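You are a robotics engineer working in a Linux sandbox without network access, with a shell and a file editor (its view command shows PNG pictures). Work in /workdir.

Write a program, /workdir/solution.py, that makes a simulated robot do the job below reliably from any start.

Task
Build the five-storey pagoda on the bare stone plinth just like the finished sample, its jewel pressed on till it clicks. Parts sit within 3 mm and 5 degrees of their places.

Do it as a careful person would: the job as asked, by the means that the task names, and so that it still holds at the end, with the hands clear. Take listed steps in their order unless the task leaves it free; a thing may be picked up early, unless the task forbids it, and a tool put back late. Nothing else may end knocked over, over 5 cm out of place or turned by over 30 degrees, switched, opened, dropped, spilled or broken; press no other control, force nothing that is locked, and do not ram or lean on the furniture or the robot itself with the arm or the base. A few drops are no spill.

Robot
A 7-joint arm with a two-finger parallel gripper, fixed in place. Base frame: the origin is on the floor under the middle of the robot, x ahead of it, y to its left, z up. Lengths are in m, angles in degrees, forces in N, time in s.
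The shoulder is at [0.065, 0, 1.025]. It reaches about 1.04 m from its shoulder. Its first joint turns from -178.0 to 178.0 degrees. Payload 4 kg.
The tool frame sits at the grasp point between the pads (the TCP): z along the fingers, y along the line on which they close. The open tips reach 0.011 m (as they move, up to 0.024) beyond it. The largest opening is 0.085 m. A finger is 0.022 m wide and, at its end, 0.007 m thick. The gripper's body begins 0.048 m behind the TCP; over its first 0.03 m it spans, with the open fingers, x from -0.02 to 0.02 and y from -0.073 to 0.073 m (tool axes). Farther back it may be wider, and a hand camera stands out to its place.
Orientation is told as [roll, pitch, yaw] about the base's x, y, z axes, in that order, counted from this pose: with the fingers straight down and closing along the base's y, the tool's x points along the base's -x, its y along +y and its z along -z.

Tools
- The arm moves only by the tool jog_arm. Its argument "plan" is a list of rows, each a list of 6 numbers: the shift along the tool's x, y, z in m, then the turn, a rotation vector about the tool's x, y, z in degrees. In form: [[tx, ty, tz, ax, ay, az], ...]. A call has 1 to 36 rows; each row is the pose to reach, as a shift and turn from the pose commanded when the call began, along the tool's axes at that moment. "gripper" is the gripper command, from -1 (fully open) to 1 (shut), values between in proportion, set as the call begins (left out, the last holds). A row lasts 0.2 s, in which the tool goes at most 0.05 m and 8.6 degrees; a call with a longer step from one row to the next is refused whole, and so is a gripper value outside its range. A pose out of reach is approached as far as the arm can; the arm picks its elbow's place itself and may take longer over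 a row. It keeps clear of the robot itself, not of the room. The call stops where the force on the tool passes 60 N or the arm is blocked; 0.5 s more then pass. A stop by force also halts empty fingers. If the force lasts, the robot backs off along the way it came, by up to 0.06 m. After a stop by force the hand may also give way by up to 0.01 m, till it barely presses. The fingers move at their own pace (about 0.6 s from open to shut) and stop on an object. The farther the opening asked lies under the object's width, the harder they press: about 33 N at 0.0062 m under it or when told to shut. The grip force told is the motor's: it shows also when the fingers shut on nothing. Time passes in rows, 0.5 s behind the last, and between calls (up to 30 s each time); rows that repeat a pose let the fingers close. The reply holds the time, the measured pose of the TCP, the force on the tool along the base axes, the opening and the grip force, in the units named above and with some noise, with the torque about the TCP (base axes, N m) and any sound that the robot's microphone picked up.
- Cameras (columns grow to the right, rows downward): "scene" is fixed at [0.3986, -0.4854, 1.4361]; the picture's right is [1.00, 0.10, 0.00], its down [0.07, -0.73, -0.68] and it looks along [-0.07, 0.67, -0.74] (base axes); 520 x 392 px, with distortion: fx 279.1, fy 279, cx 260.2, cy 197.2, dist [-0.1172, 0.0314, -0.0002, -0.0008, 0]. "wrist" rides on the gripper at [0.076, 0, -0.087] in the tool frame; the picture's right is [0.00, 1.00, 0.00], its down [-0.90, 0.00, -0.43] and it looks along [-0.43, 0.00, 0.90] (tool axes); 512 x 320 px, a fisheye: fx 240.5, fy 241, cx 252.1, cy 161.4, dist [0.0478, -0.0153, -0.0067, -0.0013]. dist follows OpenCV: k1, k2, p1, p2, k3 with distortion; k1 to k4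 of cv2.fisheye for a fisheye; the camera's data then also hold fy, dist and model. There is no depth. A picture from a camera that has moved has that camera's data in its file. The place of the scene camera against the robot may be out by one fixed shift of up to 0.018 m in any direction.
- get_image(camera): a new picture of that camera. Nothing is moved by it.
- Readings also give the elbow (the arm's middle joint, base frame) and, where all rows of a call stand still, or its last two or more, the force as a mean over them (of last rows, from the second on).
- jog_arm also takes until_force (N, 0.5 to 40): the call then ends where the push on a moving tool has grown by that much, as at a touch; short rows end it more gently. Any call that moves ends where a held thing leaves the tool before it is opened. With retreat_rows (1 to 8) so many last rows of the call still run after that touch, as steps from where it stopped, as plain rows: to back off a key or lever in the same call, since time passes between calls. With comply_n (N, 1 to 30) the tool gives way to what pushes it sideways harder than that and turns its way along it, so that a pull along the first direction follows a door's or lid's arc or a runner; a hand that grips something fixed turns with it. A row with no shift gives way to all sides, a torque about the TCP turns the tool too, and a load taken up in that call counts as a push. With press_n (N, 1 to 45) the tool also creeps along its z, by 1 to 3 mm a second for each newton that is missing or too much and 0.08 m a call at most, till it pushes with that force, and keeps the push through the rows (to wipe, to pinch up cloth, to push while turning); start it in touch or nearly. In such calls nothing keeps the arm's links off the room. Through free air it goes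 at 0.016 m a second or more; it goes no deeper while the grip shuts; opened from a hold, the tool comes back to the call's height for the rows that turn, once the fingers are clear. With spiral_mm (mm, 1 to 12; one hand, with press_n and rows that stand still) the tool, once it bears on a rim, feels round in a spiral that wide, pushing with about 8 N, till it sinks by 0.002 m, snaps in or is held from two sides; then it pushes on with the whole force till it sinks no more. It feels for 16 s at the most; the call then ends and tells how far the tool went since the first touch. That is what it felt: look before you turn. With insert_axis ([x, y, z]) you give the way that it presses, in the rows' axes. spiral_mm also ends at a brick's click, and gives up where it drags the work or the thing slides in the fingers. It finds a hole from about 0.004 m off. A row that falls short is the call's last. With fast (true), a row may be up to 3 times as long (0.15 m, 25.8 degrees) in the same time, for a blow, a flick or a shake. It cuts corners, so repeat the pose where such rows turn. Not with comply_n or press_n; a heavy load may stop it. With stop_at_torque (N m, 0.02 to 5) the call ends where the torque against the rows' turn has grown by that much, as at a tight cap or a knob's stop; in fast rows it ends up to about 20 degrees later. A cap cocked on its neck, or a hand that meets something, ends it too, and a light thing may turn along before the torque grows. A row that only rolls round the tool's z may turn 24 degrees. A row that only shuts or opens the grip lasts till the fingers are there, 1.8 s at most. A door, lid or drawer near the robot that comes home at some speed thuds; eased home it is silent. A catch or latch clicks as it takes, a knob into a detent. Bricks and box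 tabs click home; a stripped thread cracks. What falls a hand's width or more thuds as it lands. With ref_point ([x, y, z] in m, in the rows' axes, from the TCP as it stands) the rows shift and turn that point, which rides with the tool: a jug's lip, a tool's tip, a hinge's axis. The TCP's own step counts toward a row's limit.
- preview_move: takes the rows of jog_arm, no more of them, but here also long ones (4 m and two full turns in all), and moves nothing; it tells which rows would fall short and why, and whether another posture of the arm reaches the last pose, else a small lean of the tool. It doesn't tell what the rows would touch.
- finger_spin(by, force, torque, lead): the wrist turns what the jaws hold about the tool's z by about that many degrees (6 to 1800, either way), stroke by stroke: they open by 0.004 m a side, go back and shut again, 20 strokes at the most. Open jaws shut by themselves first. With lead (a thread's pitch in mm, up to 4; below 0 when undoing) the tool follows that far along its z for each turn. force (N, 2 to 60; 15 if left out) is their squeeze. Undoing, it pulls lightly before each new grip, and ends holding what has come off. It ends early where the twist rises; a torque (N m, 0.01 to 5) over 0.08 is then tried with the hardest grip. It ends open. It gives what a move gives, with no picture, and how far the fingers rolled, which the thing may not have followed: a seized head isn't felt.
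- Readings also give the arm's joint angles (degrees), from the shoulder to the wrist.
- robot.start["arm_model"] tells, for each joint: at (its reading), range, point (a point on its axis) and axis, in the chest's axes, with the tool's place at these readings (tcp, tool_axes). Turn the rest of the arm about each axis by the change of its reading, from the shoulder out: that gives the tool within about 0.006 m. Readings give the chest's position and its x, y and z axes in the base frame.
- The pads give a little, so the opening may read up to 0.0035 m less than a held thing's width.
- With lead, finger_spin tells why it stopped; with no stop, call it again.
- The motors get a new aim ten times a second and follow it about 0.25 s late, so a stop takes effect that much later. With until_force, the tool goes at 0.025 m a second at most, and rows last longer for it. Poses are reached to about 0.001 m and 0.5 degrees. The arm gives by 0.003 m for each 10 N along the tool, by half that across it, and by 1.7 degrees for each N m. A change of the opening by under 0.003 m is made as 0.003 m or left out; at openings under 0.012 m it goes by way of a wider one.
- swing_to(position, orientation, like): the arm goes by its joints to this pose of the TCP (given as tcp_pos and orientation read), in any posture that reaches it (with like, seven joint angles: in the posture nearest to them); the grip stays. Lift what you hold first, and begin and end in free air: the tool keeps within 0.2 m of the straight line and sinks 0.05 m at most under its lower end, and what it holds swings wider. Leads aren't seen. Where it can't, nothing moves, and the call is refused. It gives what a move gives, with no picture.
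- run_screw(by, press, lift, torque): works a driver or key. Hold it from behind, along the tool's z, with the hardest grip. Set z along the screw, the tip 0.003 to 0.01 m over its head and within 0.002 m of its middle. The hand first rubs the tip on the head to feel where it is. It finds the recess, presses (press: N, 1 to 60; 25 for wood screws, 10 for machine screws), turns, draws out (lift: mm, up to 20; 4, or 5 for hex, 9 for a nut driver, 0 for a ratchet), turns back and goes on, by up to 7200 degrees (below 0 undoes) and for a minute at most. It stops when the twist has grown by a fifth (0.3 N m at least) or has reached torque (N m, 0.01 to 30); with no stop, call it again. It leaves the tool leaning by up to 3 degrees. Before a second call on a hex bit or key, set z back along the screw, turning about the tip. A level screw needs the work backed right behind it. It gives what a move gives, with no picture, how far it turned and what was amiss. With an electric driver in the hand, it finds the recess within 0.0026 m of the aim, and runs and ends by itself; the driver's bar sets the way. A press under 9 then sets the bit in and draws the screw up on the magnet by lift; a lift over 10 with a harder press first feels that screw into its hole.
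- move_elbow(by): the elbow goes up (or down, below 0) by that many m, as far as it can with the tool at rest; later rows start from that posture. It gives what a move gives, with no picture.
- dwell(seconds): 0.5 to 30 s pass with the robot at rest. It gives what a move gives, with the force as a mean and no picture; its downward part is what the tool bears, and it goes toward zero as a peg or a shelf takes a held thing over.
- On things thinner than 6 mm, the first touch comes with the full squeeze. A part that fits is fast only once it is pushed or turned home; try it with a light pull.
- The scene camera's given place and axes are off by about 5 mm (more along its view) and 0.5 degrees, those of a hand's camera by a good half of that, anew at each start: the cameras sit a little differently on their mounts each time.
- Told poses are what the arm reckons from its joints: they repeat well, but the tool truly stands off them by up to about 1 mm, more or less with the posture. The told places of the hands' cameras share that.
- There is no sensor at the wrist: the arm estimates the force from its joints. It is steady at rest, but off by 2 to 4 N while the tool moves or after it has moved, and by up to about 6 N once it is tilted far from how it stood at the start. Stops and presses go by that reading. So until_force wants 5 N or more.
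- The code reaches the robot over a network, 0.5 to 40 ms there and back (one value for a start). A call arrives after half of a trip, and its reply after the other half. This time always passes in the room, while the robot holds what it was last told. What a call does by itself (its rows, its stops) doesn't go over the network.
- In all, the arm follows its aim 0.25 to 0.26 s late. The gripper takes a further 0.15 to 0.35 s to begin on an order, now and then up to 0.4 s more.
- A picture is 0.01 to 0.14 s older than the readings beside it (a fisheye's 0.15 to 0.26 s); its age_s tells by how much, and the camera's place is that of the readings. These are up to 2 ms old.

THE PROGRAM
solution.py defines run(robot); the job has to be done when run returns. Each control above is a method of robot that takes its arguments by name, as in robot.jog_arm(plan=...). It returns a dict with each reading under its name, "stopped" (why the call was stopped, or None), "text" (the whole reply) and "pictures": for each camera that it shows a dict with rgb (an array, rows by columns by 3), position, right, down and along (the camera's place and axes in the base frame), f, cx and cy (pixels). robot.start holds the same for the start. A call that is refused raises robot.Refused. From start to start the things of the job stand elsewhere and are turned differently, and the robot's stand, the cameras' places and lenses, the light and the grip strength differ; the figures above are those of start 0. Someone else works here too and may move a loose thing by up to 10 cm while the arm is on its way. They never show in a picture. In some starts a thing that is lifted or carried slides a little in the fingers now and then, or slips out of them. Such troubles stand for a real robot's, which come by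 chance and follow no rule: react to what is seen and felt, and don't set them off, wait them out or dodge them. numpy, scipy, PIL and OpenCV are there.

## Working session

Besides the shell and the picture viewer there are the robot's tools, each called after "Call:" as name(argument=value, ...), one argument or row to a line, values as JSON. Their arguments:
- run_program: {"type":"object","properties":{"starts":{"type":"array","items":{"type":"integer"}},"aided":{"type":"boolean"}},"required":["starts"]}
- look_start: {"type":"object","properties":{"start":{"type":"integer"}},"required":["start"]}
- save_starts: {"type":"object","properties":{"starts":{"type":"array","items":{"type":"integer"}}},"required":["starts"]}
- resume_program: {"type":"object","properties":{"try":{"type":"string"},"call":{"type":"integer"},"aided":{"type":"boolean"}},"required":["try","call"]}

Start 0 reads:
t: 0.0
tcp_pos: [0.0598, 0.4558, 1.003]
orientation: [0.0, 0.0, 0.0]
contact_force: [0.0, 0.0, 0.0]
wrist_torque: [0.0, 0.0, 0.0]
opening: 0.0852
gripper_force: 0.1
joint angles: [88.1, 22.2, -2.5, 86.7, 1.0, 71.1, 89.3]
elbow: [0.071, 0.1593, 1.414]
chest position: [-0.0001, -0.0001, 1.0248]
chest axes: [[1.0, 0.0002, 0.0], [-0.0002, 1.0, 0.0], [0.0, 0.0, 1.0]]
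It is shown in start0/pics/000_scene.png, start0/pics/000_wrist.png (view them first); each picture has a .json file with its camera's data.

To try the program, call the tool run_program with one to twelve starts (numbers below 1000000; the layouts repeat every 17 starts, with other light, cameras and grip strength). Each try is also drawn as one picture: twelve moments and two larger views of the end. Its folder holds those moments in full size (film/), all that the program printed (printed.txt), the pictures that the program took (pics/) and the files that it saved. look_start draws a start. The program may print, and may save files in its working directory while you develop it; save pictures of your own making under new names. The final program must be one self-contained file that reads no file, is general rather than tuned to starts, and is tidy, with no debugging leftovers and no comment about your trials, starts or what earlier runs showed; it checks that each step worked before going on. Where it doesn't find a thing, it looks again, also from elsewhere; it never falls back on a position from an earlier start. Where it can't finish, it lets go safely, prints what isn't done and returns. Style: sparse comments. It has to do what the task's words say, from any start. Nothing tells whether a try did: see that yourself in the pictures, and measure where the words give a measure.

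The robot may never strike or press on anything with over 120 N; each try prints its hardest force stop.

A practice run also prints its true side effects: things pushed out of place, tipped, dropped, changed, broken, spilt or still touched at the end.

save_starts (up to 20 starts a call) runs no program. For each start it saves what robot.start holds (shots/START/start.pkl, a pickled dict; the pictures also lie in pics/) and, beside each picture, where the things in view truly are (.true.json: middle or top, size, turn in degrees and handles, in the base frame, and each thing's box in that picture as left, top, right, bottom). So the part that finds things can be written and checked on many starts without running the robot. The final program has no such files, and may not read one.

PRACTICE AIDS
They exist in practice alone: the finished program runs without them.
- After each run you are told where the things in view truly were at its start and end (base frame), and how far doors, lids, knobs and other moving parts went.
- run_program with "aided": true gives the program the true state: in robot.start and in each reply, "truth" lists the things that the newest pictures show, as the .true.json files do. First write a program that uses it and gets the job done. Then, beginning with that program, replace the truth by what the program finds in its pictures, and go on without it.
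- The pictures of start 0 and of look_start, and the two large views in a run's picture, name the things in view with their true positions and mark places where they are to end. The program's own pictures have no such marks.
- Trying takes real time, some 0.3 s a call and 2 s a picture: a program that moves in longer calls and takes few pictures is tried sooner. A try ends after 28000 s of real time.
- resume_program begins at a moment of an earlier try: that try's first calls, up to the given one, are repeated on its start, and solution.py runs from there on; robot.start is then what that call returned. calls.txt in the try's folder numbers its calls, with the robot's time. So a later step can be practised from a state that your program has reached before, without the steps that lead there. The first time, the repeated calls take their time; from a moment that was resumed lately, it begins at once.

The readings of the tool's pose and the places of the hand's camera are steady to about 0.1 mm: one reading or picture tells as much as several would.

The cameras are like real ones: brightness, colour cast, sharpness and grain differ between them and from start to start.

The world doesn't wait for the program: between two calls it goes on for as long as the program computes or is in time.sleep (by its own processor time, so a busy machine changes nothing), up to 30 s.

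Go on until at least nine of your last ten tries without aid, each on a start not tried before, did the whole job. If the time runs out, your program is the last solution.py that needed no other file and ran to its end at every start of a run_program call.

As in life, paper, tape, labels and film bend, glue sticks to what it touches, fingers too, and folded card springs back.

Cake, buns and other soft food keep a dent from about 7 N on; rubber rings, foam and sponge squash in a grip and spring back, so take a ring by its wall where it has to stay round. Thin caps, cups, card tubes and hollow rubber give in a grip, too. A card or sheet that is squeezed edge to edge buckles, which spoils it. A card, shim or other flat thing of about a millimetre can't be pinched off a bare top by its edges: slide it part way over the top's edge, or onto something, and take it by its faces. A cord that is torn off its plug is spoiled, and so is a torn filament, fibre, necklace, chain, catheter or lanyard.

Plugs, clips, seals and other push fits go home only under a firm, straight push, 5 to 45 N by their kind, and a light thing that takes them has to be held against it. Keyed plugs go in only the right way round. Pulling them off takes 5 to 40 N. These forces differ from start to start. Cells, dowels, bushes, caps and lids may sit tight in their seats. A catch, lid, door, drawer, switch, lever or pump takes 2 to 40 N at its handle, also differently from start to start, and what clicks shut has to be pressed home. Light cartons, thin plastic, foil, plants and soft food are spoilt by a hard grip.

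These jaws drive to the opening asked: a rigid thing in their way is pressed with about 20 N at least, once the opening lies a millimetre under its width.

```bash
cd /workdir; ls -laR . | head -50; cat start0/pics/*.json; nproc; python3 -c "import cv2, scipy, numpy; print(cv2.__version__, scipy.__version__, numpy.__version__)"
```

```text
.:
total 16
drwxr-xr-x  4 agent agent 4096 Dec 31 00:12 .
drwxr-xr-x 22 root  root  4096 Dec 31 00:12 ..
drwxr-xr-x  2 agent agent 4096 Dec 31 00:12 pics
drwxr-xr-x  3 agent agent 4096 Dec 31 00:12 start0

./pics:
total 8
drwxr-xr-x 2 agent agent 4096 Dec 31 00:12 .
drwxr-xr-x 4 agent agent 4096 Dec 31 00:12 ..

./start0:
total 12
drwxr-xr-x 3 agent agent 4096 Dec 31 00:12 .
drwxr-xr-x 4 agent agent 4096 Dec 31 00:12 ..
drwxr-xr-x 2 agent agent 4096 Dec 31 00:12 pics

./start0/pics:
total 676
drwxr-xr-x 2 agent agent   4096 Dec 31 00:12 .
drwxr-xr-x 3 agent agent   4096 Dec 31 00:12 ..
-rw-r--r-- 1 agent agent    278 Jan  1  1970 000_scene.json
-rw-r--r-- 1 agent agent 388498 Jan  1  1970 000_scene.png
-rw-r--r-- 1 agent agent    273 Jan  1  1970 000_wrist.json
-rw-r--r-- 1 agent agent 284221 Jan  1  1970 000_wrist.png
{"position": [0.3986, -0.4854, 1.4361], "right": [0.9952, 0.0983, 0.0], "down": [0.0723, -0.7319, -0.6776], "along": [-0.0666, 0.6743, -0.7354], "f": 279.1, "cx": 260.2, "cy": 197.2, "fy": 279.0, "dist": [-0.1172, 0.0314, -0.0002, -0.0008, 0], "model": "radial", "age_s": 0.056}{"position": [-0.0168, 0.456, 1.0891], "right": [-0.0008, 1.0, 0.0003], "down": [0.9026, 0.0007, 0.4306], "along": [0.4306, 0.0006, -0.9026], "f": 240.5, "cx": 252.1, "cy": 161.4, "fy": 241.0, "dist": [0.0478, -0.0153, -0.0067, -0.0013], "model": "fisheye", "age_s": 0.212}2
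4.12.0 1.16.1 2.3.5
```

View /workdir/start0/pics/000_scene.png

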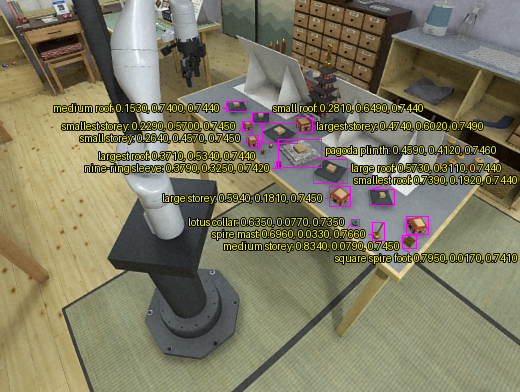

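View /workdir/start0/pics/000_wrist.png

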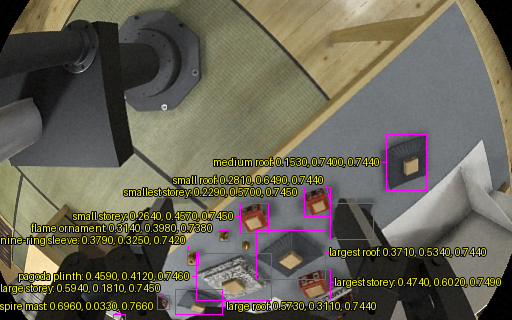

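Call:
save_starts(
  starts=[0,1,2,3,4,5,6,7,8,9,10,11,12,13,14,15,16],
)

```text
shots/0: start.pkl, pics/000_scene.true.json, pics/000_wrist.true.json
shots/1: start.pkl, pics/000_scene.true.json, pics/000_wrist.true.json
shots/2: start.pkl, pics/000_scene.true.json, pics/000_wrist.true.json
shots/3: start.pkl, pics/000_scene.true.json, pics/000_wrist.true.json
shots/4: start.pkl, pics/000_scene.true.json, pics/000_wrist.true.json
shots/5: start.pkl, pics/000_scene.true.json, pics/000_wrist.true.json
shots/6: start.pkl, pics/000_scene.true.json, pics/000_wrist.true.json
shots/7: start.pkl, pics/000_scene.true.json, pics/000_wrist.true.json
shots/8: start.pkl, pics/000_scene.true.json, pics/000_wrist.true.json
shots/9: start.pkl, pics/000_scene.true.json, pics/000_wrist.true.json
shots/10: start.pkl, pics/000_scene.true.json, pics/000_wrist.true.json
shots/11: start.pkl, pics/000_scene.true.json, pics/000_wrist.true.json
shots/12: start.pkl, pics/000_scene.true.json, pics/000_wrist.true.json
shots/13: start.pkl, pics/000_scene.true.json, pics/000_wrist.true.json
shots/14: start.pkl, pics/000_scene.true.json, pics/000_wrist.true.json
shots/15: start.pkl, pics/000_scene.true.json, pics/000_wrist.true.json
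shots/16: start.pkl, pics/000_scene.true.json, pics/000_wrist.true.json
```

Call:
look_start(
  start=1,
)

```text
t: 0.0
tcp_pos: [0.4435, 0.0637, 1.0505]
orientation: [0.0, -0.1, 0.0]
contact_force: [0.0, 0.0, 0.0]
wrist_torque: [0.0, 0.0, 0.0]
opening: 0.0851
gripper_force: 0.1
joint angles: [-36.7, 22.8, -65.5, 91.3, 21.0, 79.5, 149.0]
elbow: [0.181, -0.101, 1.4152]
chest position: [0.0001, -0.0001, 1.0249]
chest axes: [[1.0, 0.0, 0.0], [0.0, 1.0, 0.0], [0.0, 0.0, 1.0]]
pictures: runs/002_start1/pics/000_scene.png, runs/002_start1/pics/000_wrist.png
```

```bash
cd /workdir; ls shots/0 shots/0/pics; cat shots/0/pics/000_scene.true.json; echo; cat shots/0/pics/000_wrist.true.json; python3 -c "
import pickle
d=pickle.load(open('shots/0/start.pkl','rb'))
for k,v in d.items():
    if k!='pictures': print(k,v)
for c,p in d['pictures'].items():
    print(c,{k:(v if k!='rgb' else v.shape) for k,v in p.items()})
"
```

```text
shots/0:
pics
start.pkl

shots/0/pics:
000_scene.json
000_scene.png
000_scene.true.json
000_wrist.json
000_wrist.png
000_wrist.true.json
{"time_s": 0.0, "things": [{"name": "pagoda plinth", "centre": [0.459, 0.412, 0.746], "size": [0.124, 0.124, 0.032], "yaw": -58.0, "tilt": 0, "foot_top_z": [0.73, 0.762], "box": [278, 139, 321, 167]}, {"name": "largest storey", "centre": [0.474, 0.602, 0.749], "size": [0.055, 0.055, 0.038], "yaw": -63.0, "tilt": 0, "foot_top_z": [0.73, 0.768], "box": [295, 117, 312, 132]}, {"name": "largest roof", "centre": [0.371, 0.534, 0.744], "size": [0.104, 0.104, 0.029], "yaw": -44.0, "tilt": 0, "foot_top_z": [0.73, 0.759], "box": [262, 123, 297, 143]}, {"name": "large storey", "centre": [0.594, 0.181, 0.745], "size": [0.05, 0.05, 0.03], "yaw": 46.0, "tilt": 0, "foot_top_z": [0.73, 0.76], "box": [329, 186, 350, 206]}, {"name":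 "large roof", "centre": [0.573, 0.311, 0.744], "size": [0.095, 0.095, 0.029], "yaw": -30.0, "tilt": 0, "foot_top_z": [0.73, 0.759], "box": [313, 159, 347, 183]}, {"name": "medium storey", "centre": [0.834, 0.079, 0.745], "size": [0.045, 0.045, 0.03], "yaw": 104.0, "tilt": 0, "foot_top_z": [0.73, 0.76], "box": [406, 216, 428, 234]}, {"name": "medium roof", "centre": [0.153, 0.74, 0.744], "size": [0.086, 0.086, 0.029], "yaw": -70.0, "tilt": 0, "foot_top_z": [0.73, 0.759], "box": [226, 101, 247, 111]}, {"name": "small storey", "centre": [0.264, 0.457, 0.745], "size": [0.04, 0.04, 0.03], "yaw": 116.0, "tilt": 0, "foot_top_z": [0.73, 0.76], "box": [247, 135, 258, 147]}, {"name": "small roof", "centre": [0.281, 0.649, 0.744], "size": [0.077, 0.077, 0.029], "yaw": -176.0, "tilt": 0, "foot_top_z": [0.73, 0.759], "box": [252, 112, 269, 123]}, {"name": "smallest storey", "centre": [0.229, 0.57, 0.745], "size": [0.035, 0.035, 0.03], "yaw": -155.0, "tilt": 0, "foot_top_z": [0.73, 0.76], "box": [242, 121, 253, 131]}, {"name": "smallest roof", "centre": [0.739, 0.192, 0.744], "size": [0.068, 0.068, 0.029], "yaw": -87.0, "tilt": 0, "foot_top_z": [0.73, 0.759], "box": [369, 189, 394, 205]}, {"name": "square spire foot", "centre": [0.795, 0.017, 0.741], "size": [0.026, 0.026, 0.023], "yaw": 135.0, "tilt": 0, "foot_top_z": [0.73, 0.753], "box": [402, 235, 416, 248]}, {"name": "spire mast", "centre": [0.696, 0.033, 0.766], "size": [0.024, 0.024, 0.072], "yaw": 162.0, "tilt": 0, "foot_top_z": [0.73, 0.802], "box": [372, 222, 384, 240]}, {"name": "lotus collar", "centre": [0.635, 0.077, 0.735], "size": [0.022, 0.022, 0.01], "yaw": 115.0, "tilt": 0, "foot_top_z": [0.73, 0.74], "box": [351, 219, 359, 226]}, {"name": "nine-ring sleeve", "centre": [0.379, 0.325, 0.742], "size": [0.02, 0.02, 0.025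], "yaw": -24.0, "tilt": 0, "foot_top_z": [0.73, 0.755], "box": [276, 161, 281, 168]}, {"name": "flame ornament", "centre": [0.314, 0.398, 0.738], "size": [0.021, 0.021, 0.016], "yaw": 43.0, "tilt": 0, "foot_top_z": [0.73, 0.746]}]}
{"time_s": 0.0, "things": [{"name": "pagoda plinth", "centre": [0.459, 0.412, 0.746], "size": [0.124, 0.124, 0.032], "yaw": -58.0, "tilt": 0, "foot_top_z": [0.73, 0.762], "box": [196, 253, 271, 300]}, {"name": "largest storey", "centre": [0.474, 0.602, 0.749], "size": [0.055, 0.055, 0.038], "yaw": -63.0, "tilt": 0, "foot_top_z": [0.73, 0.768], "box": [297, 269, 330, 299]}, {"name": "largest roof", "centre": [0.371, 0.534, 0.744], "size": [0.104, 0.104, 0.029], "yaw": -44.0, "tilt": 0, "foot_top_z": [0.73, 0.759], "box": [256, 230, 325, 279]}, {"name": "large storey", "centre": [0.594, 0.181, 0.745], "size": [0.05, 0.05, 0.03], "yaw": 46.0, "tilt": 0, "foot_top_z": [0.73, 0.76], "box": [157, 295, 169, 309]}, {"name": "large roof", "centre": [0.573, 0.311, 0.744], "size": [0.095, 0.095, 0.029], "yaw": -30.0, "tilt": 0, "foot_top_z": [0.73, 0.759], "box": [175, 289, 222, 314]}, {"name": "medium storey", "centre": [0.834, 0.079, 0.745], "size": [0.045, 0.045, 0.03], "yaw": 104.0, "tilt": 0, "foot_top_z": [0.73, 0.76]}, {"name": "medium roof", "centre": [0.153, 0.74, 0.744], "size": [0.086, 0.086, 0.029], "yaw": -70.0, "tilt": 0, "foot_top_z": [0.73, 0.759], "box": [386, 134, 426, 190]}, {"name": "small storey", "centre": [0.264, 0.457, 0.745], "size": [0.04, 0.04, 0.03], "yaw": 116.0, "tilt": 0, "foot_top_z": [0.73, 0.76], "box": [240, 203, 268, 233]}, {"name": "small roof", "centre": [0.281, 0.649, 0.744], "size": [0.077, 0.077, 0.029], "yaw": -176.0, "tilt": 0, "foot_top_z": [0.73, 0.759], "box": [330, 203, 373, 239]}, {"name": "smallest storey",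 "centre": [0.229, 0.57, 0.745], "size": [0.035, 0.035, 0.03], "yaw": -155.0, "tilt": 0, "foot_top_z": [0.73, 0.76], "box": [304, 187, 330, 216]}, {"name": "smallest roof", "centre": [0.739, 0.192, 0.744], "size": [0.068, 0.068, 0.029], "yaw": -87.0, "tilt": 0, "foot_top_z": [0.73, 0.759]}, {"name": "square spire foot", "centre": [0.795, 0.017, 0.741], "size": [0.026, 0.026, 0.023], "yaw": 135.0, "tilt": 0, "foot_top_z": [0.73, 0.753]}, {"name": "spire mast", "centre": [0.696, 0.033, 0.766], "size": [0.024, 0.024, 0.072], "yaw": 162.0, "tilt": 0, "foot_top_z": [0.73, 0.802], "box": [113, 314, 125, 329]}, {"name": "lotus collar", "centre": [0.635, 0.077, 0.735], "size": [0.022, 0.022, 0.01], "yaw": 115.0, "tilt": 0, "foot_top_z": [0.73, 0.74]}, {"name": "nine-ring sleeve", "centre": [0.379, 0.325, 0.742], "size": [0.02, 0.02, 0.025], "yaw": -24.0, "tilt": 0, "foot_top_z": [0.73, 0.755], "box": [187, 251, 198, 265]}, {"name": "flame ornament", "centre": [0.314, 0.398, 0.738], "size": [0.021, 0.021, 0.016], "yaw": 43.0, "tilt": 0, "foot_top_z": [0.73, 0.746], "box": [219, 230, 229, 241]}]}stopped None
text t: 0.0
tcp_pos: [0.0598, 0.4558, 1.003]
orientation: [0.0, 0.0, 0.0]
contact_force: [0.0, 0.0, 0.0]
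wrist_torque: [0.0, 0.0, 0.0]
opening: 0.0852
gripper_force: 0.1
joint angles: [88.1, 22.2, -2.5, 86.7, 1.0, 71.1, 89.3]
elbow: [0.071, 0.1593, 1.414]
chest position: [-0.0001, -0.0001, 1.0248]
chest axes: [[1.0, 0.0002, 0.0], [-0.0002, 1.0, 0.0], [0.0, 0.0, 1.0]]
t 0.0
tcp_pos [0.0598, 0.4558, 1.003]
orientation [0.0, 0.0, 0.0]
contact_force [0.0, 0.0, 0.0]
wrist_torque [0.0, 0.0, 0.0]
opening 0.0852
gripper_force 0.1
joint angles [88.1, 22.2, -2.5, 86.7, 1.0, 71.1, 89.3]
elbow [0.071, 0.1593, 1.414]
chest position [-0.0001, -0.0001, 1.0248]
chest axes [[1.0, 0.0002, 0.0], [-0.0002, 1.0, 0.0], [0.0, 0.0, 1.0]]
arm_model {'at': [88.13, 22.21, -2.47, 86.72, 0.98, 71.08, 89.28], 'range': [[-175.0, 175.0], [-126.0, 126.0], [-175.0, 175.0], [2.0, 145.0], [-175.0, 175.0], [-117.0, 117.0], [-175.0, 175.0]], 'point': [[0.06, 0.0, -0.1284], [0.0654, -0.0002, 0.0], [0.0743, 0.0791, 0.1948], [0.0706, 0.1585, 0.3897], [0.0616, 0.3556, 0.3222], [0.0602, 0.4558, 0.2879], [0.06, 0.4559, 0.1204]], 'axis': [[0.0, 0.0, 1.0], [-0.9995, 0.0327, 0.0], [-0.0123, -0.3777, -0.9258], [-0.9998, -0.0073, 0.0163], [0.0122, -0.946, 0.3241], [-0.9999, -0.0129, 0.0001], [0.0001, -0.0002, 1.0]], 'slides': [False, False, False, False, False, False, False], 'tcp': [0.06, 0.4559, -0.0216], 'tool_axes': [[-1.0, -0.0002, 0.0001], [-0.0002, 1.0, 0.0002], [-0.0001, 0.0002, -1.0]]}
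scene {'position': array([ 0.3986, -0.4854,  1.4361]), 'right': array([0.9952, 0.0983, 0.    ]), 'down': array([ 0.0723, -0.7319, -0.6776]), 'along': array([-0.0666,  0.6743, -0.7354]), 'f': 279.1, 'cx': 260.2, 'cy': 197.2, 'fy': 279.0, 'dist': array([-0.1172,  0.0314, -0.0002, -0.0008,  0.    ]), 'model': 'radial', 'age_s': 0.056, 'rgb': (392, 520, 3)}
wrist {'position': array([-0.0168,  0.456 ,  1.0891]), 'right': array([-8.e-04,  1.e+00,  3.e-04]), 'down': array([9.026e-01, 7.000e-04, 4.306e-01]), 'along': array([ 4.306e-01,  6.000e-04, -9.026e-01]), 'f': 240.5, 'cx': 252.1, 'cy': 161.4, 'fy': 241.0, 'dist': array([ 0.0478, -0.0153, -0.0067, -0.0013]), 'model': 'fisheye', 'age_s': 0.212, 'rgb': (320, 512, 3)}
```

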